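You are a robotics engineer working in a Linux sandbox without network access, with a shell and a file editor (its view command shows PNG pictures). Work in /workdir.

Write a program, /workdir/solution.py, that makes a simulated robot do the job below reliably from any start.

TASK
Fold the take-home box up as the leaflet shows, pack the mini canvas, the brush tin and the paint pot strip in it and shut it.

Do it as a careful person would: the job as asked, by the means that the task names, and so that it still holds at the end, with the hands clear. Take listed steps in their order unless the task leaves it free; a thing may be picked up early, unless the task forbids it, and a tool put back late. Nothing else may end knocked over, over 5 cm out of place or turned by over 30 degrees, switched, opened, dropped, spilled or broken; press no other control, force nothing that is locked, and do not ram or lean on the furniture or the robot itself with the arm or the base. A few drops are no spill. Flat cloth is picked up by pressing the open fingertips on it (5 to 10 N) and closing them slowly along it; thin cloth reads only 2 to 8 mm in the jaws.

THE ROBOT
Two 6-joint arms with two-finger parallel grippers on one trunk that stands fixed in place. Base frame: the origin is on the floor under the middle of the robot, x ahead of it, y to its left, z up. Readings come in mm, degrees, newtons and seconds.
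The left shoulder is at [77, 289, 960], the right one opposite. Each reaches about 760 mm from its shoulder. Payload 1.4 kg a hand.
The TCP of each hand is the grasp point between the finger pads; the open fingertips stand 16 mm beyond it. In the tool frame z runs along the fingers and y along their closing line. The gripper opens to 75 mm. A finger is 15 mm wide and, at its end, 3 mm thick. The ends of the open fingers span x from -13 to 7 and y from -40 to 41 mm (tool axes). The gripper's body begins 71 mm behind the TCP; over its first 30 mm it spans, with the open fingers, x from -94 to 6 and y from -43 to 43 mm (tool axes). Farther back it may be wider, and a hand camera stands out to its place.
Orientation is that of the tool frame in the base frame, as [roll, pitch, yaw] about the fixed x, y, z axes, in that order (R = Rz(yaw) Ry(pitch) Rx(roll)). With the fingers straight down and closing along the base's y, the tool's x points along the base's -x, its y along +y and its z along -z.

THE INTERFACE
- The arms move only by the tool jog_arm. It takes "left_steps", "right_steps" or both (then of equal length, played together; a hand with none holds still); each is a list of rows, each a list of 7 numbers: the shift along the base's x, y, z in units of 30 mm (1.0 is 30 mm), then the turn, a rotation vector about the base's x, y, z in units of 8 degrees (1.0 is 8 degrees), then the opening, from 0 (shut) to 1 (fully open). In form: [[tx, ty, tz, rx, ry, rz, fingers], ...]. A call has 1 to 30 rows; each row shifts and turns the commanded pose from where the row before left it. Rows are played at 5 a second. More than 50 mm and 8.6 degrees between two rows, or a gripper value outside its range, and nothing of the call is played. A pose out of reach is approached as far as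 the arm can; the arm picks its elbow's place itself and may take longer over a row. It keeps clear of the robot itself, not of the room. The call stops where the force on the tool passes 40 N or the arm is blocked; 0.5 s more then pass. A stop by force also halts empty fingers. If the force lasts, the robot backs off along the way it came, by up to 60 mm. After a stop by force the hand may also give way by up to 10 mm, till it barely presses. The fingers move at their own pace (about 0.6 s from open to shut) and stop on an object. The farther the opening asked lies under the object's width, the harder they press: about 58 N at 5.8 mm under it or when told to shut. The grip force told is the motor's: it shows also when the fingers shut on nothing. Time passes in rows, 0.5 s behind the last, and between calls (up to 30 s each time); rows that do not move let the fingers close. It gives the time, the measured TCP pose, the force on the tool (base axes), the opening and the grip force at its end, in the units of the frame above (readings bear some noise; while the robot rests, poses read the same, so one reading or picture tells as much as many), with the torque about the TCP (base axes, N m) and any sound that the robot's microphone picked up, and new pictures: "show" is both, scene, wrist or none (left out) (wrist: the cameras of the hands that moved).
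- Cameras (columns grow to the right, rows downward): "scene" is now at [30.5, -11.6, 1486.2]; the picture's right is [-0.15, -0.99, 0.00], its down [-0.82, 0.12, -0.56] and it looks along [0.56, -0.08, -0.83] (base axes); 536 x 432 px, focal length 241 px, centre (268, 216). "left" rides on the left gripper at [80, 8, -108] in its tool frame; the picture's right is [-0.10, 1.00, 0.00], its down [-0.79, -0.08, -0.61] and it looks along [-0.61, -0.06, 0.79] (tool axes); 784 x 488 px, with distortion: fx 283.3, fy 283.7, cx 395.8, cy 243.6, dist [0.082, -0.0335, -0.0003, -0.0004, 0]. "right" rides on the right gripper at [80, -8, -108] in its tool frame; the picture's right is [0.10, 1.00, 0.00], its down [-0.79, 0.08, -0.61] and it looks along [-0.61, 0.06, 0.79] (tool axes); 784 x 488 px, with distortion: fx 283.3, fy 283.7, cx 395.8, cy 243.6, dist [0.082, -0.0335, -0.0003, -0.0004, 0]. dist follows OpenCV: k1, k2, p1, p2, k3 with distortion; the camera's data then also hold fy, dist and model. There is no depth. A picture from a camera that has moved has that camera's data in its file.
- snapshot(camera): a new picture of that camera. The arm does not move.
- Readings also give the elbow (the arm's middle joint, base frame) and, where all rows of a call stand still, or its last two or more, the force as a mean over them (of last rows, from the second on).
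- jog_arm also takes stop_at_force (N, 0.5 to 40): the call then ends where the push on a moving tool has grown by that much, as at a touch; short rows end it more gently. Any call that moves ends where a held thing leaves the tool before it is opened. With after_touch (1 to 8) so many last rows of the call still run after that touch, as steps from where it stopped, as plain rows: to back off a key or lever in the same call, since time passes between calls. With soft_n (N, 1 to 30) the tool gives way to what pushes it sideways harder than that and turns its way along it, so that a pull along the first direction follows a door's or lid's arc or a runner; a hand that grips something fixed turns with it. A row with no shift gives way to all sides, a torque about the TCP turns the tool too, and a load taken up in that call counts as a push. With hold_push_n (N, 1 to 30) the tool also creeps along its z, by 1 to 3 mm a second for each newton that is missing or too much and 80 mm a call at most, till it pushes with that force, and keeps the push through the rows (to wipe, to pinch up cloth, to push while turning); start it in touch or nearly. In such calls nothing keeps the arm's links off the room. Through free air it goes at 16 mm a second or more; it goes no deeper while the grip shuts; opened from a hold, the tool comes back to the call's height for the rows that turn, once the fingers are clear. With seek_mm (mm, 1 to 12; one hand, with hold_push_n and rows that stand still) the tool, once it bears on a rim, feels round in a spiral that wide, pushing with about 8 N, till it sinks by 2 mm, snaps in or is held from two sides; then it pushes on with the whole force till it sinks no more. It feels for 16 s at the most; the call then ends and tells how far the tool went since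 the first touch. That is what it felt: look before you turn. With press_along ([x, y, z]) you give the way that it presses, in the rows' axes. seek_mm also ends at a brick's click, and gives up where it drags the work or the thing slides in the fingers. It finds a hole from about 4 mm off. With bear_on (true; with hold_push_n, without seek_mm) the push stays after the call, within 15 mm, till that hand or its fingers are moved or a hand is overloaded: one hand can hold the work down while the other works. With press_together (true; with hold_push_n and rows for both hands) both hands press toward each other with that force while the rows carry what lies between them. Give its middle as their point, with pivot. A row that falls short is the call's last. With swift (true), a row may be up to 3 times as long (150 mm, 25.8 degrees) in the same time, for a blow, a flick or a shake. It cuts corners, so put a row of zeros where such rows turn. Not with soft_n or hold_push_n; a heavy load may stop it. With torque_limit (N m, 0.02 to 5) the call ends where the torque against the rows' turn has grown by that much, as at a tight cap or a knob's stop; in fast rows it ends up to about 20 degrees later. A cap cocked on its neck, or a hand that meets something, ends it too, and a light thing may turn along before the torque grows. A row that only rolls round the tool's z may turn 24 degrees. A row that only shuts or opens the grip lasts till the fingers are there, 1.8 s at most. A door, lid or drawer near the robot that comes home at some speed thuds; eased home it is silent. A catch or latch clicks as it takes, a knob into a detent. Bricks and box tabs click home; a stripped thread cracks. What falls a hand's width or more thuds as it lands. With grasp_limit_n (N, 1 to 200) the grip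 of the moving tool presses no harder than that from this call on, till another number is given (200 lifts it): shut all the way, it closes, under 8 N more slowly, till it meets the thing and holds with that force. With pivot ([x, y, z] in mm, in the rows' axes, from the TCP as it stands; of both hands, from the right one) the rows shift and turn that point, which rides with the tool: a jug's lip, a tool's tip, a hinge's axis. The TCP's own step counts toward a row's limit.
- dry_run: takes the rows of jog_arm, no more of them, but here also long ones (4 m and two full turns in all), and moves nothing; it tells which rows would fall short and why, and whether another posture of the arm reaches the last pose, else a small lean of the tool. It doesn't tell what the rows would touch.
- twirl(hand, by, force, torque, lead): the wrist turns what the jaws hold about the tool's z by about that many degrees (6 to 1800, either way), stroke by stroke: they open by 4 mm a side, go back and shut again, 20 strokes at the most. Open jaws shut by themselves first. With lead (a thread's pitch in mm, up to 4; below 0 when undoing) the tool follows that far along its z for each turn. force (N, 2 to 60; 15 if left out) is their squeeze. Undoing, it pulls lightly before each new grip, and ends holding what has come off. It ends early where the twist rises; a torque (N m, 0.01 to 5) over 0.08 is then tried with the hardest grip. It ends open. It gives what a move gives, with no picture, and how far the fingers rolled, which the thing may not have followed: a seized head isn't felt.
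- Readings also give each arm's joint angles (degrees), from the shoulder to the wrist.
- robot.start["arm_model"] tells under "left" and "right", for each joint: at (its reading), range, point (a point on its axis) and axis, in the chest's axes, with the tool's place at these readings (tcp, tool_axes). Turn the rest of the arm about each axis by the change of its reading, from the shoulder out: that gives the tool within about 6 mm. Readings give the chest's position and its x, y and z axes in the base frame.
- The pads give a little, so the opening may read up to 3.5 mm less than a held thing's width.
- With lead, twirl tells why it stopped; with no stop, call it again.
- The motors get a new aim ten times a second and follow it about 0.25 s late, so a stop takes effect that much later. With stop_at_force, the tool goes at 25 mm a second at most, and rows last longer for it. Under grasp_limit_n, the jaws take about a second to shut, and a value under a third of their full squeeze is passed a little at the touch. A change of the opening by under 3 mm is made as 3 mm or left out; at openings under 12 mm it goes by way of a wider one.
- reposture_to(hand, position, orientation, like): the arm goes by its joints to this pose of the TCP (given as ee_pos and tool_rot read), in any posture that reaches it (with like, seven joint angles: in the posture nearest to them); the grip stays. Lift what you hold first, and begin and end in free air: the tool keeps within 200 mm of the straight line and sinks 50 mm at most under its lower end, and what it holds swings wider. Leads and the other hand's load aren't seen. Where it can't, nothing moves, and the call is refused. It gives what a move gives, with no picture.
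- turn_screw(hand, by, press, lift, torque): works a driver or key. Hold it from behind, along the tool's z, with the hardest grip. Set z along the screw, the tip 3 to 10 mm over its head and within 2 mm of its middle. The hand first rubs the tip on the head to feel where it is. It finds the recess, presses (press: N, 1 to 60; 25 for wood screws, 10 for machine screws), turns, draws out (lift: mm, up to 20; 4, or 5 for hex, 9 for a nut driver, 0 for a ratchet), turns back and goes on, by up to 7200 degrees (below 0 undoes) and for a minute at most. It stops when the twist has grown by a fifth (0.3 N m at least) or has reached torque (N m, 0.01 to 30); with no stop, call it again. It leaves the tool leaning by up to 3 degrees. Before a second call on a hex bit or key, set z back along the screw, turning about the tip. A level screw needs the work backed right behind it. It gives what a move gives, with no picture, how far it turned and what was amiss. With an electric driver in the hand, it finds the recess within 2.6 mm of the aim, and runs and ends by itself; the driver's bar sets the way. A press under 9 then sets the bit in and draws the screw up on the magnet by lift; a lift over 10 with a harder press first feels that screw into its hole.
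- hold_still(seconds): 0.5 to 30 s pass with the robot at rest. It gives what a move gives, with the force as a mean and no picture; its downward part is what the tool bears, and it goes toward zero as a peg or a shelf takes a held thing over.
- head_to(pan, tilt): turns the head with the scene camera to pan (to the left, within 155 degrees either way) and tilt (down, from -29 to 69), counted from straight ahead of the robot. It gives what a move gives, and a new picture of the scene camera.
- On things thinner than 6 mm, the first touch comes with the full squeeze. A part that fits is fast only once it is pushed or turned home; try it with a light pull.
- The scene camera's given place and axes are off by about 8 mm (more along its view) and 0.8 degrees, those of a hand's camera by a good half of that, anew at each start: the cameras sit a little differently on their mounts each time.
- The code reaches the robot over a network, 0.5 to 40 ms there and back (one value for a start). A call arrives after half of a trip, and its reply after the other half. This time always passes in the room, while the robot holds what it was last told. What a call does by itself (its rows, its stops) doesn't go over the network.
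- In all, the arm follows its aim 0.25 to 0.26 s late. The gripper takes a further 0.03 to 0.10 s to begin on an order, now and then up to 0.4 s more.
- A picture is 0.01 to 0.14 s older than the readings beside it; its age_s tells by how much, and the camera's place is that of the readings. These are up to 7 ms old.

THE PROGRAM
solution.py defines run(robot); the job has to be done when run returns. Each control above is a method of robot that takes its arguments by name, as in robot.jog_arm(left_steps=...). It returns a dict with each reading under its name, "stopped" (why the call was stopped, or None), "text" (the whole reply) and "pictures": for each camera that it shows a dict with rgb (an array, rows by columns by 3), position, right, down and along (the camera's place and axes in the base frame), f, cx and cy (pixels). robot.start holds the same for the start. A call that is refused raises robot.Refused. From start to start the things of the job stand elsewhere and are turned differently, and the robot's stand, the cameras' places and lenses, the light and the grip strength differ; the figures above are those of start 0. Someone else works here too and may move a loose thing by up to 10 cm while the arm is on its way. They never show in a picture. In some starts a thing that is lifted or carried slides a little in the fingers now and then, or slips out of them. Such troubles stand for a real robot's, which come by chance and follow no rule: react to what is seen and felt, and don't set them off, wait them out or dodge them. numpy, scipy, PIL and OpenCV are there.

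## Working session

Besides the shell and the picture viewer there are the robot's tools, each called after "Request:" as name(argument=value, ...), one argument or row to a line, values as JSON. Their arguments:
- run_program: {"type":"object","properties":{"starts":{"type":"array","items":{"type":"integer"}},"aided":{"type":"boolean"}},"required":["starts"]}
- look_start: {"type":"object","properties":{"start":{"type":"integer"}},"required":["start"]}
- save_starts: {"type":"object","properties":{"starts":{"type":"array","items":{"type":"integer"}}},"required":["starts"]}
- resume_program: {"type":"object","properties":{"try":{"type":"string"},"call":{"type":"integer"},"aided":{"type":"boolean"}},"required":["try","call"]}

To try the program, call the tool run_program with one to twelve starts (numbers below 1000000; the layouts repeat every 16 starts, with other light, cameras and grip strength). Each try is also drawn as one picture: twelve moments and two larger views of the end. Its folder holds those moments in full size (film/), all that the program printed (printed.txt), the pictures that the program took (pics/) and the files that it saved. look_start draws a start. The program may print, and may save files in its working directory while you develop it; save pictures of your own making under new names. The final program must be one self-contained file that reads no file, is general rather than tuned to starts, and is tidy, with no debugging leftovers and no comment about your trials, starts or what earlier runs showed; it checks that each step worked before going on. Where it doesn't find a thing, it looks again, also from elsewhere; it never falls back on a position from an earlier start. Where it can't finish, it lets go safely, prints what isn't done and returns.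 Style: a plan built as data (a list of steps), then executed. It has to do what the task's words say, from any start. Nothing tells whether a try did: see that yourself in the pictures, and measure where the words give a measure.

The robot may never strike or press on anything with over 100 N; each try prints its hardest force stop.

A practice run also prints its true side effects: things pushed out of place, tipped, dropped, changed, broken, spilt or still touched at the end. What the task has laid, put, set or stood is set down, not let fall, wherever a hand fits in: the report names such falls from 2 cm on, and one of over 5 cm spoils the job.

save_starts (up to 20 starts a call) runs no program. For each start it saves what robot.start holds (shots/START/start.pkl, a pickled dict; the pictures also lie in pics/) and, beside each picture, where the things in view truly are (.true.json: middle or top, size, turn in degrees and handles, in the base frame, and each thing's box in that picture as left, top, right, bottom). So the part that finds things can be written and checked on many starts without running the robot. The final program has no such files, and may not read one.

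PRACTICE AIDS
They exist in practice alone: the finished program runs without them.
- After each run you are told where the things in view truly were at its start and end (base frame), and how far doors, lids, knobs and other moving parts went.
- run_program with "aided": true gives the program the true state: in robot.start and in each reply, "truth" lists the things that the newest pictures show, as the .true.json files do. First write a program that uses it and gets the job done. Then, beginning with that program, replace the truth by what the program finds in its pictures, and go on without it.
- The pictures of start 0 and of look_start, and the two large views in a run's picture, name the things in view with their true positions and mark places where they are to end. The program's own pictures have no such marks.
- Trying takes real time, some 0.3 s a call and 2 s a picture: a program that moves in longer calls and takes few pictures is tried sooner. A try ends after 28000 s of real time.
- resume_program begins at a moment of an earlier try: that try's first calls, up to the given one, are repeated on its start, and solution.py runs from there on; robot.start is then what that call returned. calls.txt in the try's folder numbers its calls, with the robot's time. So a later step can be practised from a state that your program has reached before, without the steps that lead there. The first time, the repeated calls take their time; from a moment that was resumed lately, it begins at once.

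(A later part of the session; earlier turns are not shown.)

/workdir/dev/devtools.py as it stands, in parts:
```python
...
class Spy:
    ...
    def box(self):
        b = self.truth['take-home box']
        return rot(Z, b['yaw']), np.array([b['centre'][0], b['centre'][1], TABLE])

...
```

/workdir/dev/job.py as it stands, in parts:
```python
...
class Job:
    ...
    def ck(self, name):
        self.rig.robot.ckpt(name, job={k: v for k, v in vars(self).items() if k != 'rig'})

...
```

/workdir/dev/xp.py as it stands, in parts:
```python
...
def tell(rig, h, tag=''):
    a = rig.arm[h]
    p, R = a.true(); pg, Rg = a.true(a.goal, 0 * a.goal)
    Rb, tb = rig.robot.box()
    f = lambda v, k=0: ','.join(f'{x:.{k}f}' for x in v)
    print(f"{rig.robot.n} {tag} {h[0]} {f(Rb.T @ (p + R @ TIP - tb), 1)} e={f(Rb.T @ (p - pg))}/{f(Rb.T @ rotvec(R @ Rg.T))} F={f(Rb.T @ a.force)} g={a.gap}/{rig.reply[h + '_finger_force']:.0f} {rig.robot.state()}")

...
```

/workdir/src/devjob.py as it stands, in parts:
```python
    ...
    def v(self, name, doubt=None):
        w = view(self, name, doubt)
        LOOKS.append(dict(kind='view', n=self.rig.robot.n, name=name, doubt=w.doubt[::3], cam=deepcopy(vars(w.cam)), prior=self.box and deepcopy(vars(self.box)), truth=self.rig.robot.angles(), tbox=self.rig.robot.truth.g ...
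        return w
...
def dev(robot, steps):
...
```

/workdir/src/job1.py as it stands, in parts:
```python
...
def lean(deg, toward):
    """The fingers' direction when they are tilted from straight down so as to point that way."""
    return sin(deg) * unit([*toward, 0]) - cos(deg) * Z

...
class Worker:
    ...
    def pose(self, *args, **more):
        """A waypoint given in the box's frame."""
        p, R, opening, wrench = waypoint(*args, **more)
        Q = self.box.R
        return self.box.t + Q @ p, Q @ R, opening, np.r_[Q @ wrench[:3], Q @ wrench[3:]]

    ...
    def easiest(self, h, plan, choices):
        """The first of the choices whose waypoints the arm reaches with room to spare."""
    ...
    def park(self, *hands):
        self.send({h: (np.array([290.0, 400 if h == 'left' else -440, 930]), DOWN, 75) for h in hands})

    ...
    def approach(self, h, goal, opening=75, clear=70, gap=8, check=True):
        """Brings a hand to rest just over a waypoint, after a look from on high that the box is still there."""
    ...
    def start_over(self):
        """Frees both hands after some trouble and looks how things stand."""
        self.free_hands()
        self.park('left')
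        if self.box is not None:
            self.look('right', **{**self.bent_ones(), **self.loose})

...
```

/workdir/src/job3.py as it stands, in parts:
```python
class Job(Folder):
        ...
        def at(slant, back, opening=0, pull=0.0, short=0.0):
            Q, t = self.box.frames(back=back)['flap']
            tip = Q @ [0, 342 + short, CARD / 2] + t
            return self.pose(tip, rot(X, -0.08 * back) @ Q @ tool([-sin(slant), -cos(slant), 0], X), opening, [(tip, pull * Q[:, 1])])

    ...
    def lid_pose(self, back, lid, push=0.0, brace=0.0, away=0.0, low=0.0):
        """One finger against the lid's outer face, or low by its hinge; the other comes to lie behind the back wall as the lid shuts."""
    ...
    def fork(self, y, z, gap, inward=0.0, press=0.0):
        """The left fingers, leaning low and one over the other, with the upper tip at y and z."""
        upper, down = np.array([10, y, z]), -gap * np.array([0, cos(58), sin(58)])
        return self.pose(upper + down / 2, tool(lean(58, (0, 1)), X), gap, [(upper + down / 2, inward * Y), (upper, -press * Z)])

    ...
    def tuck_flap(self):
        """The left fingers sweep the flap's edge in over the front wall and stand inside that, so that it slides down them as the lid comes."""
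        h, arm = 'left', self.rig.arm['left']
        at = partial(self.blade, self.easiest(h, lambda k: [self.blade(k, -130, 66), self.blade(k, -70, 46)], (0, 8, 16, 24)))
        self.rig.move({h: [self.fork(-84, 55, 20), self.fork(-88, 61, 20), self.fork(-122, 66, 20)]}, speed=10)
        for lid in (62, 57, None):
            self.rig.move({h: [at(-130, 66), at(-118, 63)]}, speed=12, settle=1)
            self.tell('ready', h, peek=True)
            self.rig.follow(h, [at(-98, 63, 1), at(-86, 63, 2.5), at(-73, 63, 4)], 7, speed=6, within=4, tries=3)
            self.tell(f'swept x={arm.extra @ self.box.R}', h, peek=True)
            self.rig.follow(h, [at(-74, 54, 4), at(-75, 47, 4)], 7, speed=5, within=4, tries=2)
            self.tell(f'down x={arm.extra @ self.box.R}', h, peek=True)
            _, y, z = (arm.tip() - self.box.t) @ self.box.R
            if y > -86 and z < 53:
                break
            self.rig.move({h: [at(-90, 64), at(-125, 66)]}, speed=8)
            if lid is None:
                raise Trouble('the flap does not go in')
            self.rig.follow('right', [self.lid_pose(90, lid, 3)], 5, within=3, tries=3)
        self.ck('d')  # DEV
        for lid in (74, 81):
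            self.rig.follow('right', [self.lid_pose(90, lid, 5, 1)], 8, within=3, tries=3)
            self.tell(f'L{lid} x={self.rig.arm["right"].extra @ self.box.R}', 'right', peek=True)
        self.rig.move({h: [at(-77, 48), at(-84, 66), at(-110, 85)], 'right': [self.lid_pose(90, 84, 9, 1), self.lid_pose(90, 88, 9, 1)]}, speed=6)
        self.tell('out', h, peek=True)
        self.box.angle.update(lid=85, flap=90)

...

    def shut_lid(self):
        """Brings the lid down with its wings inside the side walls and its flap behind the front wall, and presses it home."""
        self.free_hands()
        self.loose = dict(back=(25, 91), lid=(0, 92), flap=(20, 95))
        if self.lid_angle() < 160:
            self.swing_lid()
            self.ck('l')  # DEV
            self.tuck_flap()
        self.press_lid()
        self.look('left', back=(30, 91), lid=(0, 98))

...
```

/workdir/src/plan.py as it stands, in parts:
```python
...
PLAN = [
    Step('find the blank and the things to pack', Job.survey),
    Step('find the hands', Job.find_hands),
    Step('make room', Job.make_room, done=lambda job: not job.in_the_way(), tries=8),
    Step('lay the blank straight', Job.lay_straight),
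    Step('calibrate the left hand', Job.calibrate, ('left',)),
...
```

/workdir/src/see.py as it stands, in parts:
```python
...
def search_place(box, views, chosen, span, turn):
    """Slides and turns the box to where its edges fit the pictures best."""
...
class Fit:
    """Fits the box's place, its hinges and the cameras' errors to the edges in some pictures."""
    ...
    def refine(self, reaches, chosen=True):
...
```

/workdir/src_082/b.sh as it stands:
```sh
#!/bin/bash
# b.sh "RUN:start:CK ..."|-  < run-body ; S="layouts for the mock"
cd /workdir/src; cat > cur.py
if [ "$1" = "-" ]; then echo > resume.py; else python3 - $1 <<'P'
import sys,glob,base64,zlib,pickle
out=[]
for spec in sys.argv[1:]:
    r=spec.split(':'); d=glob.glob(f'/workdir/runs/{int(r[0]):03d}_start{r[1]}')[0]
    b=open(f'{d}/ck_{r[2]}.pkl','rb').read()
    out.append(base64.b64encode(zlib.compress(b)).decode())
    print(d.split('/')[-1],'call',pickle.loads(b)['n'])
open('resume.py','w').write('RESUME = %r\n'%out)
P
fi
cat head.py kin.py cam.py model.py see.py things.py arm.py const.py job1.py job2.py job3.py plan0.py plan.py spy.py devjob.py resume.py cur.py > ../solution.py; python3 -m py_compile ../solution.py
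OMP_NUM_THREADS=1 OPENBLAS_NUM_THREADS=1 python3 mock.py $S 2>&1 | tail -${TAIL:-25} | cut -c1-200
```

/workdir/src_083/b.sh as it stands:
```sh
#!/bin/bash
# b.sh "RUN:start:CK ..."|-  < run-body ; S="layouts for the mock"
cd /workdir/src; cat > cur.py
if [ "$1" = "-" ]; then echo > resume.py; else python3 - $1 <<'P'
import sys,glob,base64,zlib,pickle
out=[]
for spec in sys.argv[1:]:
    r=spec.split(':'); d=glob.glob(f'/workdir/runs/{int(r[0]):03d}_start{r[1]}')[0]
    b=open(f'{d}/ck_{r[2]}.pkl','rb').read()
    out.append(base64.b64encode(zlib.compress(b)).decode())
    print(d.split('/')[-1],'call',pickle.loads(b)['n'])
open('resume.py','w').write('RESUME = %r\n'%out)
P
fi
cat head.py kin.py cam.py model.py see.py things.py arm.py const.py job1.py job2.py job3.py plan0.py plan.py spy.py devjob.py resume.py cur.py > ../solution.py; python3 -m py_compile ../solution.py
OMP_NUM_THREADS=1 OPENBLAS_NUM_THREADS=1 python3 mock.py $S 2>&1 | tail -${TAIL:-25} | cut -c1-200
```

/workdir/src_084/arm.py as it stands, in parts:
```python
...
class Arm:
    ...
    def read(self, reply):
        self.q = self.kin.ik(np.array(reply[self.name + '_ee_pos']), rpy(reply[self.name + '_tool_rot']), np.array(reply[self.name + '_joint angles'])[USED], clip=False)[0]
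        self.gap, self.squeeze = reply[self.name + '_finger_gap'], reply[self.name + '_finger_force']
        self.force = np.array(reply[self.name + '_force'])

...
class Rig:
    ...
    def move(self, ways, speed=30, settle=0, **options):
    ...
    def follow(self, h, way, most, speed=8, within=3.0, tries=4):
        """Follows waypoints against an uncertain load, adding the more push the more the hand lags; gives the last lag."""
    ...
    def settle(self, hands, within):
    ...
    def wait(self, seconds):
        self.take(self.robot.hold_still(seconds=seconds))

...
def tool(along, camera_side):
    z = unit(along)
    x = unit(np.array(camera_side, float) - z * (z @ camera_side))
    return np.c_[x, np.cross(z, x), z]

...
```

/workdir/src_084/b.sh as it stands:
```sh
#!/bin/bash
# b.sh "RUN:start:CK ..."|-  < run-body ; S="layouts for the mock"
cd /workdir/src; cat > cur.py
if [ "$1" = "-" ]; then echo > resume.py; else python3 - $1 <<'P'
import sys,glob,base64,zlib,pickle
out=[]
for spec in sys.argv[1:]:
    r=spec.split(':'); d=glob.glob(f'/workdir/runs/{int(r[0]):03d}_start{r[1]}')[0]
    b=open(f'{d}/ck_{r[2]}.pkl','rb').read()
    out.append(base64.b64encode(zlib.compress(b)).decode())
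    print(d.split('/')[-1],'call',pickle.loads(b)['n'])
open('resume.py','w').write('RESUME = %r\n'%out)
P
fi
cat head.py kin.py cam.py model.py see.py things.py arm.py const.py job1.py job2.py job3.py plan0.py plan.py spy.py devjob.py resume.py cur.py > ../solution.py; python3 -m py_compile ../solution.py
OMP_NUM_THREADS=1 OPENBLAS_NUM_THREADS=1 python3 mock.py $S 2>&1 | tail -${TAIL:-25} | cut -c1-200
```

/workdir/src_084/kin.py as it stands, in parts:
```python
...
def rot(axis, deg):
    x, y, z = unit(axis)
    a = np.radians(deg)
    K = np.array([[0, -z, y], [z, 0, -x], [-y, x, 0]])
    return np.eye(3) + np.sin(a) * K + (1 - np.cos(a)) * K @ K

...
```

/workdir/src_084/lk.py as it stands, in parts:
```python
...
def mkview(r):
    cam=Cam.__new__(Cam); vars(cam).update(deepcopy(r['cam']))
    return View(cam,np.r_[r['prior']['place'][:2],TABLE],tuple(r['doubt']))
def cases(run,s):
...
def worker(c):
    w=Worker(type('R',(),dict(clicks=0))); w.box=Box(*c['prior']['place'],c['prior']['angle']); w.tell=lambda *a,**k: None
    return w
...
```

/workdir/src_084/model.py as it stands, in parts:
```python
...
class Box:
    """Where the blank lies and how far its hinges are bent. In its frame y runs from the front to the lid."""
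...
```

Request:
resume_program(
  try="084_start37",
  call=769,
  aided=true,
)

```text
start 37: the program ran to its end; ended at 1304 s after 58 calls; force stops 5, the hardest at 40 N; side effects: none; picture: runs/085_start37/film.png
truly, at the start (base frame, mm): take-home box middle [397.0, -160.0, 731.0], turned -178.0 degrees; mini canvas middle [491.0, 243.0, 738.0], turned 142.0 degrees; take-home box inside top [397.0, -162.0, 733.0], turned -178.0 degrees; brush tin middle [503.0, 65.0, 738.0], turned -46.0 degrees; paint pot strip middle [343.0, 131.0, 739.0], turned -107.0 degrees; take-home box right side middle [284.0, -165.0, 731.0], turned to 0.0 degrees (shut 90.0, open 0.0); take-home box back wall middle [402.0, -278.0, 731.0], turned to -0.0 degrees (shut 90.0, open 0.0); take-home box front wall middle [392.0, -42.0, 731.0], turned to -0.0 degrees (shut 90.0, open 0.0); take-home box right back ear middle [289.0, -282.0, 731.0], turned to 0.0 degrees (shut 90.0, open 0.0); take-home box right front ear middle [280.0, -47.0, 731.0], turned to -0.0 degrees (shut 90.0, open 0.0); take-home box inner wall middle [390.0, 17.0, 731.0], turned to -0.0 degrees (shut 90.0, open 0.0); take-home box left side middle [510.0, -155.0, 731.0], turned to 0.0 degrees (shut 90.0, open 0.0); take-home box wall top middle [391.0, -12.0, 731.0], turned to -0.0 degrees (shut 90.0, open 0.0); take-home box left back ear middle [515.0, -273.0, 731.0], turned to 0.0 degrees (shut 90.0, open 0.0); take-home box left front ear middle [505.0, -38.0, 731.0], turned to -0.0 degrees (shut 90.0, open 0.0); take-home box lid middle [407.0, -391.0, 731.0], turned to 0.0 degrees (shut 90.0, open 0.0)
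truly, at the end (base frame, mm): mini canvas middle [491.0, 243.0, 738.0], turned 142.0 degrees; brush tin middle [438.0, 180.0, 738.0], turned -47.0 degrees; paint pot strip middle [334.0, 192.0, 739.0], turned -106.0 degrees; take-home box wall top middle [382.0, 3.0, 785.0], turned to 81.5 degrees (shut 90.0, open 0.0); take-home box front wall middle [382.0, 6.0, 758.0], turned to 89.5 degrees (shut 90.0, open 0.0); take-home box inner wall middle [382.0, -1.0, 759.0], turned to 97.7 degrees (shut 90.0, open 0.0); take-home box lid flap middle [382.0, -6.0, 756.0], turned to 85.4 degrees (shut 90.0, open 0.0); take-home box right side middle [296.0, -86.0, 758.0], turned to 89.7 degrees (shut 90.0, open 0.0); take-home box lid middle [383.0, -93.0, 781.0], turned to 94.4 degrees (shut 90.0, open 0.0); take-home box right lid wing middle [304.0, -91.0, 760.0], turned to 97.4 degrees (shut 90.0, open 0.0); take-home box right back ear middle [326.0, -175.0, 758.0], turned to 89.5 degrees (shut 90.0, open 0.0); take-home box back wall middle [384.0, -178.0, 758.0], turned to 87.8 degrees (shut 90.0, open 0.0); take-home box left side middle [470.0, -85.0, 758.0], turned to 89.7 degrees (shut 90.0, open 0.0); box leaflet middle [691.0, 76.0, 863.0], turned -82.0 degrees; figure leaflet middle [711.0, -475.0, 863.0], turned 90.0 degrees
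truly, parts that move: take-home box right side turns from 90 (shut) to 0 (open) degrees: 0 at the start, -0.1 to 135 on the way, 89.7 at the end; take-home box back wall turns from 90 (shut) to 0 (open) degrees: -0 at the start, -0.8 to 90.6 on the way, 87.8 at the end; take-home box front wall turns from 90 (shut) to 0 (open) degrees: -0 at the start, -2.7 to 93.9 on the way, 89.5 at the end; take-home box right back ear turns from 90 (shut) to 0 (open) degrees: 0 at the start, -1.5 to 162.5 on the way, 89.5 at the end; take-home box right front ear turns from 90 (shut) to 0 (open) degrees: -0 at the start, -1.5 to 144.2 on the way, 89.6 at the end; take-home box inner wall turns from 90 (shut) to 0 (open) degrees: -0 at the start, -0 to 109.2 on the way, 97.7 at the end; take-home box left side turns from 90 (shut) to 0 (open) degrees: 0 at the start, -0.1 to 129.3 on the way, 89.7 at the end; take-home box wall top turns from 90 (shut) to 0 (open) degrees: -0 at the start, -0.3 to 98.2 on the way, 81.5 at the end
END [] t=1304
```

```bash
cd /workdir; cat runs/085_start37/log.txt | cut -c1-200; ls runs/085_start37/pics | grep png | tail -22 | tr '\n' ' '
```

```text
== shut_lid t=0
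771 aim [288|77%] l 0.1,0.2,-0.3,2.0,1.1,-0.9 sideN=90 sideF=89 fearN=90 fearF=90 bearN=93 bearF=93 front=90 top=81 inner=98 back=33 flap=64 wingN=98 wingF=98 box=385,-95,731,181,0
776 fork l 10,-86,44 e=-0,2,-3/-0,0,-0 F=2,-3,12 g=21.6/6 
779 aim [200|86%] r -0.1,0.2,-0.1,-0.5,-0.3,-2.0 
785 over r 2,62,104 e=1,-5,0/-0,-0,0 F=3,-1,1 g=75.0/0 back=91 lid=40
788 L50 x=[-0.2  0.8  0.2] r 1,69,80 e=1,-2,2/-0,-0,0 F=1,-0,0 g=75.0/0 lid=47
790 L59 x=[-0.2  1.1  0.5] r 0,65,70 e=0,-1,-1/0,-0,-0 F=-0,1,3 g=75.0/0 lid=57
792 L67 x=[-0.2  1.2  0.6] r -0,63,63 e=-0,-1,-0/0,-0,0 F=-0,1,4 g=75.0/0 lid=64
CKPT l 792 796 ready l 10,-118,63 e=-0,-0,0/-0,-0,0 F=-0,-1,1 g=0.0/36 
800 swept x=[-0.2 -0.7  0.9] l 11,-73,60 e=1,0,-3/-0,-0,0 F=2,-5,-2 g=0.0/36 flap=100
805 down x=[-0.3 -2.2 -0.6] l 8,-71,50 e=-2,4,3/1,0,0 F=1,-1,1 g=0.0/35 back=89 lid=68 box=387,-96,731,180,0
CKPT d 805 808 L74 x=[-0.1  0.2 -0.5] r -1,64,60 e=-1,2,1/1,0,-0 F=2,4,7 g=75.0/0 back=91
812 L81 x=[-0.2  1.2 -1.5] r -0,55,57 e=-0,-4,2/-1,-0,-0 F=-1,2,9 g=75.0/0 lid=74 flap=109 box=386,-86,731,180,0
814 out l 6,-109,86 e=-4,1,1/0,0,0 F=-3,2,-0 g=0.0/35 bearN=90 bearF=91 back=88 lid=94 flap=86 box=383,-86,731,180,0
818 pressed l 14,-60,50 e=4,-2,-7/-1,-1,0 F=1,-2,13 g=0.0/36 
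827 look [281,327|81,86%] off=-0.6,-5.8,0.5 top:90/82 inner:90/98 back:95/88 lid:86/94 
END [] t=1304
real 01:20:00 - 01:22:02
830_scene.png 832_left.png 837_left.png 840_right.png 846_right.png 849_right.png 851_right.png 853_right.png 857_left.png 861_left.png 866_left.png 869_right.png 873_right.png 875_left.png 879_left.png 888_left.png 889_scene.png 
```

```bash
cd /workdir/src; cat > /tmp/a.py <<'E'
exec(open('lk.py').read())
import time
for run,s,n in ((85,37,827),(84,37,827),(84,38,812),(84,33,912),(84,38,935),(84,39,939)):
    c=[c for c in cases(run,s) if abs(c['id'][2]-n)<2][0]
    w=worker(c); w.rig.clicks=2; w.box.angle.update(back=88.5,flap=88,bearN=90,bearF=90)
    views=[mkview(v) for v in c['views']]; tb=np.array([*c['tbox']['centre'][:2],c['tbox']['yaw']%360])+c['offset']
    print(run,s,'true',round(c['truth']['back']),round(c['truth']['lid']),[v['name'] for v in c['views']])
    for lid in (92,86,80,74):
        t=time.time(); box=Box(*w.box.place,{**w.box.angle,'lid':lid}); V=deepcopy(views)
        box.place+=search_place(box,V,True,24,6); fit=Fit(box,V); fit.refine((6,4,3,2))
        print('  ',lid,np.round(box.place-tb),round(box.angle['back']),round(box.angle['lid']),fit.hits,np.round(100*fit.share),round(time.time()-t,1))
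E
python3 /tmp/a.py
```

```text
85 37 true 88 94 ['left', 'scene']
   92 [-2. -0.  0.] 88 93 [290 359] [81. 85.] 0.2
   86 [-1. -1.  0.] 89 89 [289 320] [81. 84.] 0.2
   80 [-2. -1.  0.] 90 85 [257 316] [73. 83.] 0.2
   74 [-2. -0.  1.] 88 77 [265 274] [71. 66.] 0.1
84 37 true 87 84 ['left', 'scene']
   92 [11. -6. -2.] 91 91 [239 415] [76. 88.] 0.2
   86 [ 0. -6. -0.] 92 81 [247 343] [70. 83.] 0.1
   80 [-0. -2. -1.] 90 81 [271 306] [76. 79.] 0.1
   74 [-2. -2.  0.] 90 76 [263 352] [69. 77.] 0.1
84 38 true 50 54 ['left', 'scene']
   92 [-2.  0.  0.] 93 90 [191 272] [63. 69.] 0.2
   86 [-0. -0.  0.] 94 84 [200 295] [66. 70.] 0.2
   80 [-1.  1.  0.] 94 82 [199 245] [63. 66.] 0.2
   74 [-2.  1.  0.] 92 70 [169 193] [52. 50.] 0.1
84 33 true 50 54 ['left', 'scene']
   92 [ 0. -0.  1.] 92 88 [230 294] [69. 75.] 0.2
   86 [ 0. -1.  1.] 93 85 [231 295] [69. 73.] 0.2
   80 [-4. -2.  1.] 94 80 [200 314] [58. 74.] 0.2
   74 [-12.  -3.   1.] 93 73 [215 262] [59. 57.] 0.1
84 38 true 92 88 ['right', 'right']
   92 [-1. 10.  1.] 91 90 [170 194] [62. 54.] 0.2
   86 [-3.  8.  1.] 90 85 [185 161] [82. 56.] 0.2
   80 [-0.  8.  1.] 92 84 [143 161] [74. 56.] 0.2
   74 [-1.  9.  1.] 88 77 [123  96] [66. 35.] 0.2
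84 39 true 49 40 ['right', 'right']
   92 [ 15. -32.   1.] 90 91 [ 66 183] [27. 45.] 0.2
   86 [  8. -36.   1.] 91 85 [ 61 147] [40. 47.] 0.2
   80 [  1. -37.   2.] 91 80 [55 81] [40. 30.] 0.2
   74 [ -3. -37.   2.] 91 74 [46 81] [35. 31.] 0.2
```

```bash
cd /workdir/src; python3 - <<'E'
s=open('job3.py').read()
old=s[s.index("        for lid in (74, 81):"):s.index("    def shut_lid")]
s=s.replace(old,'''        for lid, push in ((73, 6), (78, 8), (82, 9.5)):
            self.rig.move({h: [at(-75, 47, 2.5)] * 4, 'right': [self.lid_pose(90, lid, push, -0.2 * push)] * 4}, speed=6)
            self.tell(f'L{lid}', 'right', peek=True)
        self.tell('left', h)
        self.rig.move({h: [at(-77, 47)] * 3 + [at(-84, 66), at(-110, 85)], 'right': [self.lid_pose(90, 83, 6, -1)]}, speed=6)
        self.tell('out', h, peek=True)
        self.box.angle.update(lid=85, flap=90, bearN=90, bearF=90)

    def press_lid(self):
        """The left fingers press the lid's front edge down till they lie on the wall top, and give its creases time to settle."""
        h = 'left'
        self.approach(h, self.fork(-72, 95, 0), 0, clear=95, gap=0, check=False)
        self.rig.move({h: [self.fork(-72, 85, 0)]}, speed=8, settle=1)
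        self.rig.move({h: [self.fork(-72, 54, 0, 0, 3)] + [self.fork(-72, 54, 0, 0, 8)] * 4}, speed=6)
        self.tell('pressed', h, peek=True)
        if 'right' in self.busy:
            self.rig.move({'right': [self.lid_pose(90, 88), self.lid_pose(90, 88, away=70)]}, speed=10)
            self.park('right')
        self.rig.wait(4)
        self.rig.move({h: [self.fork(-72, 56, 0), self.fork(-80, 85, 0), self.fork(-130, 85, 30)]}, speed=10)
        self.busy.discard(h)
        self.box.angle.update(back=89, lid=90, flap=88)
        self.rig.wait(6)

''')
open('job3.py','w').write(s)
E
cat > /tmp/body.py <<'E'
CAP = 1900
def give_up(job):
    job.loose = dict(back=(25, 91), lid=(0, 92), flap=(20, 95))
    job.start_over()
def run(robot):
    dev(robot, PLAN if 'MOCK' in globals() else [('shut_lid',)])
E
S="5" FAST=1 ./b.sh "84:37:26" < /tmp/body.py
```

```text
084_start37 call 769
mock 5: sim 1128s cpu 25.0s
```

Request:
resume_program(
  try="084_start37",
  call=769,
  aided=true,
)

```text
start 37: the program ran to its end; ended at 1328 s after 82 calls; force stops 0; side effects: none; picture: runs/086_start37/film.png
truly, at the start (base frame, mm): take-home box middle [397.0, -160.0, 731.0], turned -178.0 degrees; mini canvas middle [491.0, 243.0, 738.0], turned 142.0 degrees; take-home box inside top [397.0, -162.0, 733.0], turned -178.0 degrees; brush tin middle [503.0, 65.0, 738.0], turned -46.0 degrees; paint pot strip middle [343.0, 131.0, 739.0], turned -107.0 degrees; take-home box right side middle [284.0, -165.0, 731.0], turned to 0.0 degrees (shut 90.0, open 0.0); take-home box back wall middle [402.0, -278.0, 731.0], turned to -0.0 degrees (shut 90.0, open 0.0); take-home box front wall middle [392.0, -42.0, 731.0], turned to -0.0 degrees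 (shut 90.0, open 0.0); take-home box right back ear middle [289.0, -282.0, 731.0], turned to 0.0 degrees (shut 90.0, open 0.0); take-home box right front ear middle [280.0, -47.0, 731.0], turned to -0.0 degrees (shut 90.0, open 0.0); take-home box inner wall middle [390.0, 17.0, 731.0], turned to -0.0 degrees (shut 90.0, open 0.0); take-home box left side middle [510.0, -155.0, 731.0], turned to 0.0 degrees (shut 90.0, open 0.0); take-home box wall top middle [391.0, -12.0, 731.0], turned to -0.0 degrees (shut 90.0, open 0.0); take-home box left back ear middle [515.0, -273.0, 731.0], turned to 0.0 degrees (shut 90.0, open 0.0); take-home box left front ear middle [505.0, -38.0, 731.0], turned to -0.0 degrees (shut 90.0, open 0.0); take-home box lid middle [407.0, -391.0, 731.0], turned to 0.0 degrees (shut 90.0, open 0.0)
truly, at the end (base frame, mm): mini canvas middle [491.0, 243.0, 738.0], turned 142.0 degrees; brush tin middle [438.0, 180.0, 738.0], turned -47.0 degrees; paint pot strip middle [334.0, 192.0, 739.0], turned -106.0 degrees; take-home box wall top middle [387.0, -1.0, 785.0], turned to 81.5 degrees (shut 90.0, open 0.0); take-home box front wall middle [387.0, 2.0, 758.0], turned to 89.5 degrees (shut 90.0, open 0.0); take-home box inner wall middle [387.0, -5.0, 759.0], turned to 97.6 degrees (shut 90.0, open 0.0); take-home box lid flap middle [387.0, -9.0, 756.0], turned to 85.4 degrees (shut 90.0, open 0.0); take-home box right side middle [300.0, -89.0, 758.0], turned to 89.6 degrees (shut 90.0, open 0.0); take-home box lid middle [387.0, -97.0, 781.0], turned to 94.4 degrees (shut 90.0, open 0.0); take-home box right lid wing middle [307.0, -94.0, 760.0], turned to 97.4 degrees (shut 90.0, open 0.0); take-home box right back ear middle [329.0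, -178.0, 758.0], turned to 89.5 degrees (shut 90.0, open 0.0); take-home box back wall middle [386.0, -182.0, 758.0], turned to 87.8 degrees (shut 90.0, open 0.0); take-home box left side middle [473.0, -90.0, 758.0], turned to 89.7 degrees (shut 90.0, open 0.0); box leaflet middle [691.0, 76.0, 863.0], turned -82.0 degrees
truly, parts that move: take-home box right side turns from 90 (shut) to 0 (open) degrees: 0 at the start, 0 to 89.6 on the way, 89.6 at the end; take-home box back wall turns from 90 (shut) to 0 (open) degrees: -0 at the start, -0 to 90.6 on the way, 87.8 at the end; take-home box front wall turns from 90 (shut) to 0 (open) degrees: -0 at the start, -0 to 90.5 on the way, 89.5 at the end; take-home box right back ear turns from 90 (shut) to 0 (open) degrees: 0 at the start, 0 to 93 on the way, 89.5 at the end; take-home box right front ear turns from 90 (shut) to 0 (open) degrees: -0 at the start, -0 to 89.6 on the way, 89.6 at the end; take-home box inner wall turns from 90 (shut) to 0 (open) degrees: -0 at the start, -0 to 98 on the way, 97.6 at the end; take-home box left side turns from 90 (shut) to 0 (open) degrees: 0 at the start, 0 to 89.7 on the way, 89.7 at the end; take-home box wall top turns from 90 (shut) to 0 (open) degrees: -0 at the start, -0 to 81.5 on the way, 81.5 at the end
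END [] t=1328
```

```bash
cd /workdir; cat runs/086_start37/log.txt | cut -c1-200; ls runs/086_start37/pics | grep png | tail -12 | tr '\n' ' '
```

```text
== shut_lid t=0
771 aim [295|80%] l 0.1,0.3,-0.2,0.9,1.7,0.1 sideN=90 sideF=89 fearN=90 fearF=90 bearN=93 bearF=93 front=90 top=81 inner=98 back=33 flap=64 wingN=98 wingF=98 box=385,-95,731,181,0
778 fork l 10,-86,44 e=-0,2,-3/-0,-0,-0 F=2,-3,12 g=21.6/5 
781 aim [205|85%] r -0.1,0.2,-0.1,-0.7,0.1,-2.0 
787 over r 3,63,104 e=3,-5,-0/-1,-0,0 F=3,-0,2 g=75.0/0 back=91 lid=40
791 L50 x=[-0.   1.6  0.8] r 1,69,80 e=1,-1,1/0,0,0 F=-1,-1,1 g=75.0/0 lid=47
793 L59 x=[-0.1  1.7  1.1] r 2,66,69 e=2,0,-2/0,-1,-0 F=1,-0,3 g=75.0/0 lid=57
795 L67 x=[-0.2  1.7  1.5] r 1,65,61 e=1,1,-2/0,-0,0 F=1,0,3 g=75.0/0 lid=65
CKPT l 795 799 ready l 8,-118,63 e=-2,-0,0/0,0,0 F=1,1,1 g=0.0/36 
805 swept x=[-0.2 -1.2  2.5] l 12,-73,59 e=1,0,-4/-0,-1,0 F=0,-2,-4 g=0.0/36 flap=101
810 down x=[-0.1 -1.4 -0.4] l 6,-69,54 e=-4,6,7/1,1,0 F=0,-1,2 g=0.0/36 back=89 lid=67 flap=105 box=387,-95,731,180,0
817 ready l 10,-118,63 e=-0,0,0/-0,0,-0 F=2,-2,2 g=0.0/36 lid=58 flap=71 box=387,-91,731,180,0
823 swept x=[ 0.2 -1.8  0.2] l 11,-72,62 e=1,1,-1/1,0,-0 F=2,-4,-0 g=0.0/36 lid=56 flap=92
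827 down x=[ 0.3 -2.6 -0.1] l 10,-73,48 e=-0,2,1/1,0,-0 F=1,-1,2 g=0.0/36 back=86 lid=59 flap=88
CKPT d 827 829 L73 r -1,65,62 e=-1,3,2/1,1,0 F=3,2,4 g=75.0/0 lid=70 flap=98
831 L78 r -1,65,61 e=-1,5,3/1,0,-0 F=-0,2,7 g=75.0/0 lid=73 flap=100
833 L82 r -0,66,50 e=-1,6,-6/2,-0,0 F=2,1,9 g=75.0/0 bearN=89 bearF=89 lid=86 flap=109
833 left l 10,-77,42 e=-0,-2,-5/-0,0,-0 F=1,-1,1 g=0.0/36 
835 out l 7,-109,86 e=-3,1,1/0,0,0 F=-3,3,-1 g=0.0/35 lid=89 flap=90 box=387,-89,731,180,0
841 pressed l 8,-73,51 e=-2,-1,-3/-1,0,0 F=2,0,9 g=0.0/36 back=88 lid=94 flap=86
851 unexplained bearN 90 
851 unexplained bearF 90 
851 look [281,375,279|82,88,83%] off=-2.0,0.4,-0.2 bearN:78/90 bearF:73/90 top:90/82 inner:90/98 
END [] t=1328
real 01:26:01 - 01:29:40
872_left.png 879_left.png 886_left.png 890_left.png 892_right.png 894_right.png 896_right.png 898_left.png 904_left.png 910_left.png 913_left.png 914_scene.png 
```

```bash
cd /workdir/src; python3 - <<'E'
s=open('job3.py').read()
old=s[s.index("    def press_lid"):s.index("    def shut_lid")]
s=s.replace(old,'''    def press_lid(self):
        """The edges of the open left fingers press the lid level with the wall top, and give its creases time to settle."""
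        h = 'left'

        def at(askew, y, z, press=0):
            return self.pose([0, y, z], rot(Y, askew) @ tool(lean(43, (0, 1)), -Y), 40, [(np.array([0, -80, 56]), -press * Z)])

        at = partial(at, self.easiest(h, lambda k: [at(k, -62, 95), at(k, -62, 56)], (0, 8, 16)))
        self.approach(h, at(-62, 95), 40, clear=95, gap=0, check=False)
        self.rig.move({h: [at(-62, 56, 2)] + [at(-62, 56, 8)] * 4}, speed=6)
        self.tell('pressed', h, peek=True)
        if 'right' in self.busy:
            self.rig.move({'right': [self.lid_pose(90, 88), self.lid_pose(90, 88, away=70)]}, speed=10)
            self.park('right')
        self.rig.wait(4)
        self.rig.move({h: [at(-62, 58), at(-66, 90), self.fork(-130, 90, 30)]}, speed=12)
        self.busy.discard(h)
        self.box.angle.update(back=89, lid=90, flap=88)
        self.rig.wait(5)

''')
s=s.replace("self.rig.follow(h, [at(-74, 54, 4), at(-75, 47, 4)], 7, speed=5, within=4, tries=2)","self.rig.follow(h, [at(-74, 54, 4, 1), at(-75, 47, 4, 2.5)], 7, speed=5, within=4, tries=2)")
s=s.replace("if y > -86 and z < 53:","if y > -86 and z < 53 or y > -74 and z < 57:")
s=s.replace("        self.ck('d')  # DEV\n","")
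open('job3.py','w').write(s)
E
cat > /tmp/body.py <<'E'
CAP = 1900
def give_up(job):
    job.loose = dict(back=(25, 91), lid=(0, 92), flap=(20, 95))
    job.start_over()
def run(robot):
    dev(robot, PLAN if 'MOCK' in globals() else [('swing_lid',), (give_up,), ('shut_lid',)])
E
S="5 0" ./b.sh "84:37:26" < /tmp/body.py
```

```text
084_start37 call 769
  near: turn the far front ear in [('r cam other-body turn_panel/move', 5), ('r cam other-body turn_panel/approach/go', 5)]
  near: fold the front wall up and r [('l body inner iron/move', 6), ('l body inner let_go/move', 6), ('l fing inner iron/move', 6)]
  near: shut the lid [('r fing flap swing_lid/move', 6)]
mock 5: sim 1132s cpu 32.0s
   shoved brush tin
  near: turn the far front ear in [('r cam other-body turn_panel/move', 5)]
  near: fold the front wall up and r [('l body inner iron/move', 6), ('l body inner let_go/move', 6), ('l fing inner iron/move', 6)]
  near: shut the lid [('r fing flap swing_lid/move', 6)]
mock 0: sim 1309s cpu 43.6s
```

Request:
resume_program(
  try="084_start37",
  call=769,
  aided=true,
)

```text
start 37: the program ran to its end; ended at 1440 s after 131 calls; force stops 9, the hardest at 45 N; side effects: none; picture: runs/087_start37/film.png
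truly, at the start (base frame, mm): take-home box middle [397.0, -160.0, 731.0], turned -178.0 degrees; mini canvas middle [491.0, 243.0, 738.0], turned 142.0 degrees; take-home box inside top [397.0, -162.0, 733.0], turned -178.0 degrees; brush tin middle [503.0, 65.0, 738.0], turned -46.0 degrees; paint pot strip middle [343.0, 131.0, 739.0], turned -107.0 degrees; take-home box right side middle [284.0, -165.0, 731.0], turned to 0.0 degrees (shut 90.0, open 0.0); take-home box back wall middle [402.0, -278.0, 731.0], turned to -0.0 degrees (shut 90.0, open 0.0); take-home box front wall middle [392.0, -42.0, 731.0], turned to -0.0 degrees (shut 90.0, open 0.0); take-home box right back ear middle [289.0, -282.0, 731.0], turned to 0.0 degrees (shut 90.0, open 0.0); take-home box right front ear middle [280.0, -47.0, 731.0], turned to -0.0 degrees (shut 90.0, open 0.0); take-home box inner wall middle [390.0, 17.0, 731.0], turned to -0.0 degrees (shut 90.0, open 0.0); take-home box left side middle [510.0, -155.0, 731.0], turned to 0.0 degrees (shut 90.0, open 0.0); take-home box wall top middle [391.0, -12.0, 731.0], turned to -0.0 degrees (shut 90.0, open 0.0); take-home box left back ear middle [515.0, -273.0, 731.0], turned to 0.0 degrees (shut 90.0, open 0.0); take-home box left front ear middle [505.0, -38.0, 731.0], turned to -0.0 degrees (shut 90.0, open 0.0); take-home box lid middle [407.0, -391.0, 731.0], turned to 0.0 degrees (shut 90.0, open 0.0)
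truly, at the end (base frame, mm): take-home box middle [362.0, 214.0, 731.0], turned -173.0 degrees; mini canvas middle [513.0, 285.0, 738.0], turned 123.0 degrees; take-home box inside top [363.0, 213.0, 733.0], turned -173.0 degrees; brush tin middle [419.0, 333.0, 738.0], turned 7.0 degrees; paint pot strip middle [319.0, 334.0, 739.0], turned -153.0 degrees; take-home box lid flap middle [398.0, -81.0, 825.0], turned to 79.1 degrees (shut 90.0, open 0.0); take-home box right lid wing middle [310.0, -12.0, 789.0], turned to 97.4 degrees (shut 90.0, open 0.0); take-home box wall top middle [352.0, 302.0, 785.0], turned to 85.0 degrees (shut 90.0, open 0.0); take-home box lid middle [389.0, -8.0, 768.0], turned to 22.0 degrees (shut 90.0, open 0.0); take-home box right side middle [276.0, 204.0, 758.0], turned to 89.3 degrees (shut 90.0, open 0.0); take-home box inner wall middle [352.0, 299.0, 759.0], turned to 94.2 degrees (shut 90.0, open 0.0); take-home box front wall middle [351.0, 306.0, 758.0], turned to 89.5 degrees (shut 90.0, open 0.0); take-home box right back ear middle [316.0, 122.0, 758.0], turned to 92.9 degrees (shut 90.0, open 0.0); take-home box left lid wing middle [467.0, 7.0, 788.0], turned to 98.4 degrees (shut 90.0, open 0.0); take-home box left side middle [449.0, 225.0, 758.0], turned to 88.9 degrees (shut 90.0, open 0.0); take-home box left back ear middle [430.0, 135.0, 759.0], turned to 92.9 degrees (shut 90.0, open 0.0)
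truly, parts that move: take-home box right side turns from 90 (shut) to 0 (open) degrees: 0 at the start, 0 to 89.6 on the way, 89.3 at the end; take-home box back wall turns from 90 (shut) to 0 (open) degrees: -0 at the start, -0.1 to 90.6 on the way, 1.8 at the end; take-home box front wall turns from 90 (shut) to 0 (open) degrees: -0 at the start, -0 to 90.5 on the way, 89.5 at the end; take-home box right back ear turns from 90 (shut) to 0 (open) degrees: 0 at the start, 0 to 93 on the way, 92.9 at the end; take-home box right front ear turns from 90 (shut) to 0 (open) degrees: -0 at the start, -0 to 90.9 on the way, 89.6 at the end; take-home box inner wall turns from 90 (shut) to 0 (open) degrees: -0 at the start, -0 to 98 on the way, 94.2 at the end; take-home box left side turns from 90 (shut) to 0 (open) degrees: 0 at the start, 0 to 89 on the way, 88.9 at the end; take-home box wall top turns from 90 (shut) to 0 (open) degrees: -0 at the start, -0 to 85 on the way, 85 at the end
FAILED shut_lid: Trouble(Trouble('the box is not to be seen')) [] t=1432
```

```bash
cd /workdir; cat runs/087_start37/log.txt | cut -c1-200; ls runs/087_start37/pics | grep png | tail -12 | tr '\n' ' '
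```

```text
== swing_lid t=0
771 aim [293|78%] l -0.1,0.1,-0.4,3.7,0.2,-2.3 sideN=90 sideF=89 fearN=90 fearF=90 bearN=93 bearF=93 front=90 top=81 inner=98 back=33 flap=64 wingN=98 wingF=98 box=385,-95,731,181,0
776 fork l 11,-89,45 e=1,-0,-1/-0,-0,0 F=2,-6,14 g=21.3/5 fearF=91
779 aim [199|82%] r -0.0,0.4,-0.1,0.4,1.9,-1.6 
786 over r 3,62,102 e=3,-6,-2/-1,-1,0 F=4,-1,2 g=75.0/0 back=91 lid=41
790 L50 x=[-0.2  1.4  0.5] r 0,70,79 e=0,-0,1/0,0,0 F=-2,0,-0 g=75.0/0 lid=48
792 L59 x=[-0.2  1.6  0.8] r 1,65,70 e=1,-1,-0/1,-0,-0 F=0,2,3 g=75.0/0 lid=57
794 L67 x=[-0.2  1.5  0.8] r 0,65,63 e=0,1,-0/1,-0,-0 F=1,-0,3 g=75.0/0 lid=64 box=386,-97,731,181,0
== <function give_up at 0x7f2c7f92fce0> t=1252
805 unexplained bearN 83 top=82 inner=97 back=50 lid=34 flap=55 box=382,0,731,177,0
805 unexplained wingN 84 
805 unexplained bearF 74 
805 unexplained wingF 94 
805 poor 30 [97,103,49|31,25,75%] off=-2.6,-63.7,0.8 bearN:83/93 bearF:86/93 top:90/82 inner:90/97 back:72/50 lid:28/34 flap:31/55 wingN:101/98 wingF:70/98 
805 look [324,407,3|86,81,16%] off=-0.0,0.3,-0.2 top:90/82 inner:90/97 
== shut_lid t=1265
807 aim [293|80%] l 0.1,0.5,-0.1,0.8,1.2,0.3 
812 fork l 10,-87,45 e=0,1,-1/-0,0,-0 F=-0,-4,11 g=20.7/6 
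815 poor aim [22|25%] r -0.3,-0.1,-0.2,0.2,-0.7,0.3 lid=32
816 unexplained flap 57 
822 over r 19,121,101 e=19,49,-1/15,-1,-1 F=6,17,10 g=75.0/1 fearN=91 top=84 inner=95 back=-0 lid=71 flap=96 box=389,16,731,178,0
   ! 823 stopped in row 5 (right hand): the force on the tool passed its limit 
   ! 825 stopped in row 8 (right hand): the force on the tool passed its limit 
   ! 827 stopped in row 8 (right hand): the force on the tool passed its limit 
829 L50 x=[ -1.1 -14.3 -13.8] r 14,129,101 e=-0,1,1/0,0,0 F=1,3,6 g=75.0/0 lid=69 flap=92
   ! 830 stopped in row 7 (right hand): the force on the tool passed its limit 
   ! 832 stopped in row 8 (right hand): the force on the tool passed its limit 
   ! 834 stopped in row 7 (right hand): the force on the tool passed its limit 
836 L59 x=[ -1.  -14.7 -15.9] r 14,127,101 e=-0,0,0/-0,-0,0 F=-0,3,6 g=75.0/0 lid=70
   ! 837 stopped in row 8 (right hand): the force on the tool passed its limit 
   ! 839 stopped in row 7 (right hand): the force on the tool passed its limit 
   ! 841 stopped in row 7 (right hand): the force on the tool passed its limit 
843 L67 x=[ -1.  -14.4 -17.5] r 14,124,101 e=-0,0,0/0,0,-0 F=1,3,7 g=75.0/0 lid=72
CKPT l 843 847 ready l 9,-116,62 e=-1,2,-1/-0,0,-0 F=3,0,1 g=0.0/39 fearN=90
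855 swept x=[ 0.2 -4.3  0.7] l 8,-70,64 e=-2,3,1/-0,0,-0 F=-0,-0,2 g=0.0/39 
858 down x=[-0.1 -4.8  1.7] l 12,-75,44 e=2,-0,-3/-1,-0,-1 F=-0,-0,1 g=0.0/40 
860 L73 r 18,63,25 e=17,-0,-35/4,-3,0 F=2,2,2 g=75.0/0 lid=21 flap=106 box=361,190,732,185,1
862 L78 r 24,73,16 e=23,11,-41/7,-4,0 F=2,0,1 g=75.0/0 lid=14 flap=89 box=360,194,732,185,0
864 L82 r 23,73,17 e=22,13,-38/6,-4,1 F=3,3,6 g=75.0/0 flap=86
864 left l 11,-67,46 e=1,7,-1/2,0,-1 F=-0,-0,-0 g=0.0/39 
866 out l 8,-104,85 e=-2,6,-0/1,0,-1 F=-2,2,-2 g=0.0/39 lid=15 flap=85 box=361,199,732,185,1
873 pressed l 18,-73,29 e=18,-10,-26/-3,-4,1 F=0,-1,0 g=40.0/0 fearF=90
883 poor 30 [134,162,126|46,40,47%] off=46.5,-230.1,-2.3 top:90/85 inner:90/94 back:91/2 lid:95/22 flap:88/79 back=2 lid=22 flap=79 box=362,214,731,187,0
883 unexplained flap 89 
883 unexplained bearN 90 
883 unexplained wingN 95 
883 unexplained bearF 90 
883 poor 120 [129,214,87|41,50,37%] off=33.4,-167.9,5.9 bearN:68/93 bearF:99/93 top:90/85 inner:90/94 back:103/2 lid:96/22 flap:103/79 wingN:91/97 
887 unexplained bearF 71 
887 poor 30 [160,228,148|45,60,48%] off=23.4,-176.0,0.4 bearN:69/93 bearF:53/93 top:90/85 inner:90/94 back:77/2 lid:109/22 flap:88/79 wingF:88/98 
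887 unexplained flap 68 
887 unexplained bearF 67 
887 poor 120 [199,215,126|52,53,42%] off=24.0,-175.8,-0.6 bearN:65/93 bearF:51/93 top:90/85 inner:90/94 back:74/2 lid:109/22 flap:46/79 
890 unexplained flap 82 
890 unexplained bearN 66 
890 unexplained wingN 82 
890 unexplained bearF 67 
890 poor 30 [181,149,147|41,48,46%] off=24.0,-175.5,0.6 bearN:67/93 bearF:53/93 top:90/85 inner:90/94 back:43/2 lid:85/22 flap:17/79 wingN:82/97 
890 unexplained bearN 94 
890 unexplained wingN 81 
890 unexplained bearF 68 
890 poor 120 [179,192,141|38,51,46%] off=24.0,-175.4,-0.2 bearF:42/93 top:90/85 inner:90/94 back:42/2 lid:76/22 flap:97/79 wingN:90/97 wingF:72/98 
890 TROUBLE the box is not to be seen 
893 unexplained bearN 78 
893 unexplained wingN 103 
893 poor 30 [176,155|52,54%] off=25.3,-175.2,0.8 bearN:78/93 bearF:71/93 top:90/85 inner:90/94 back:40/2 lid:61/22 wingN:101/97 
893 unexplained bearN 78 
893 poor 120 [187,160|53,56%] off=25.7,-175.1,1.2 bearN:85/93 bearF:70/93 top:90/85 inner:90/94 back:39/2 lid:62/22 flap:88/79 wingN:105/97 
897 poor 30 [157,156,136|43,50,45%] off=23.4,-178.3,-0.7 bearN:73/93 bearF:65/93 top:90/85 inner:90/94 back:87/2 lid:84/22 flap:74/79 
897 unexplained bearN 87 
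897 unexplained wingN 85 
897 unexplained bearF 65 
897 unexplained wingF 72 
897 poor 120 [167,194,151|43,50,53%] off=24.4,-175.8,-0.1 bearN:77/93 bearF:54/93 top:90/85 inner:90/94 back:39/2 lid:61/22 flap:18/79 wingN:86/97 wingF:57/98 
900 look [145,213,145|43,57,53%] off=22.4,-177.4,-0.4 bearN:74/93 bearF:72/93 top:90/85 inner:90/94 back:88/2 lid:100/22 flap:57/79 
Traceback (most recent call last):
  File "solution.py", line 2155, in dev
    perform(job, step)
    ~~~~~~~^^^^^^^^^^^
  File "solution.py", line 1994, in perform
    raise Trouble(trouble)
<run_path>.Trouble: the box is not to be seen
FAILED shut_lid: Trouble(Trouble('the box is not to be seen')) [] t=1432
real 01:34:41 - 01:41:25
950_scene.png 951_left.png 952_right.png 953_scene.png 955_right.png 956_scene.png 958_left.png 959_right.png 960_scene.png 961_left.png 962_right.png 963_scene.png 
```

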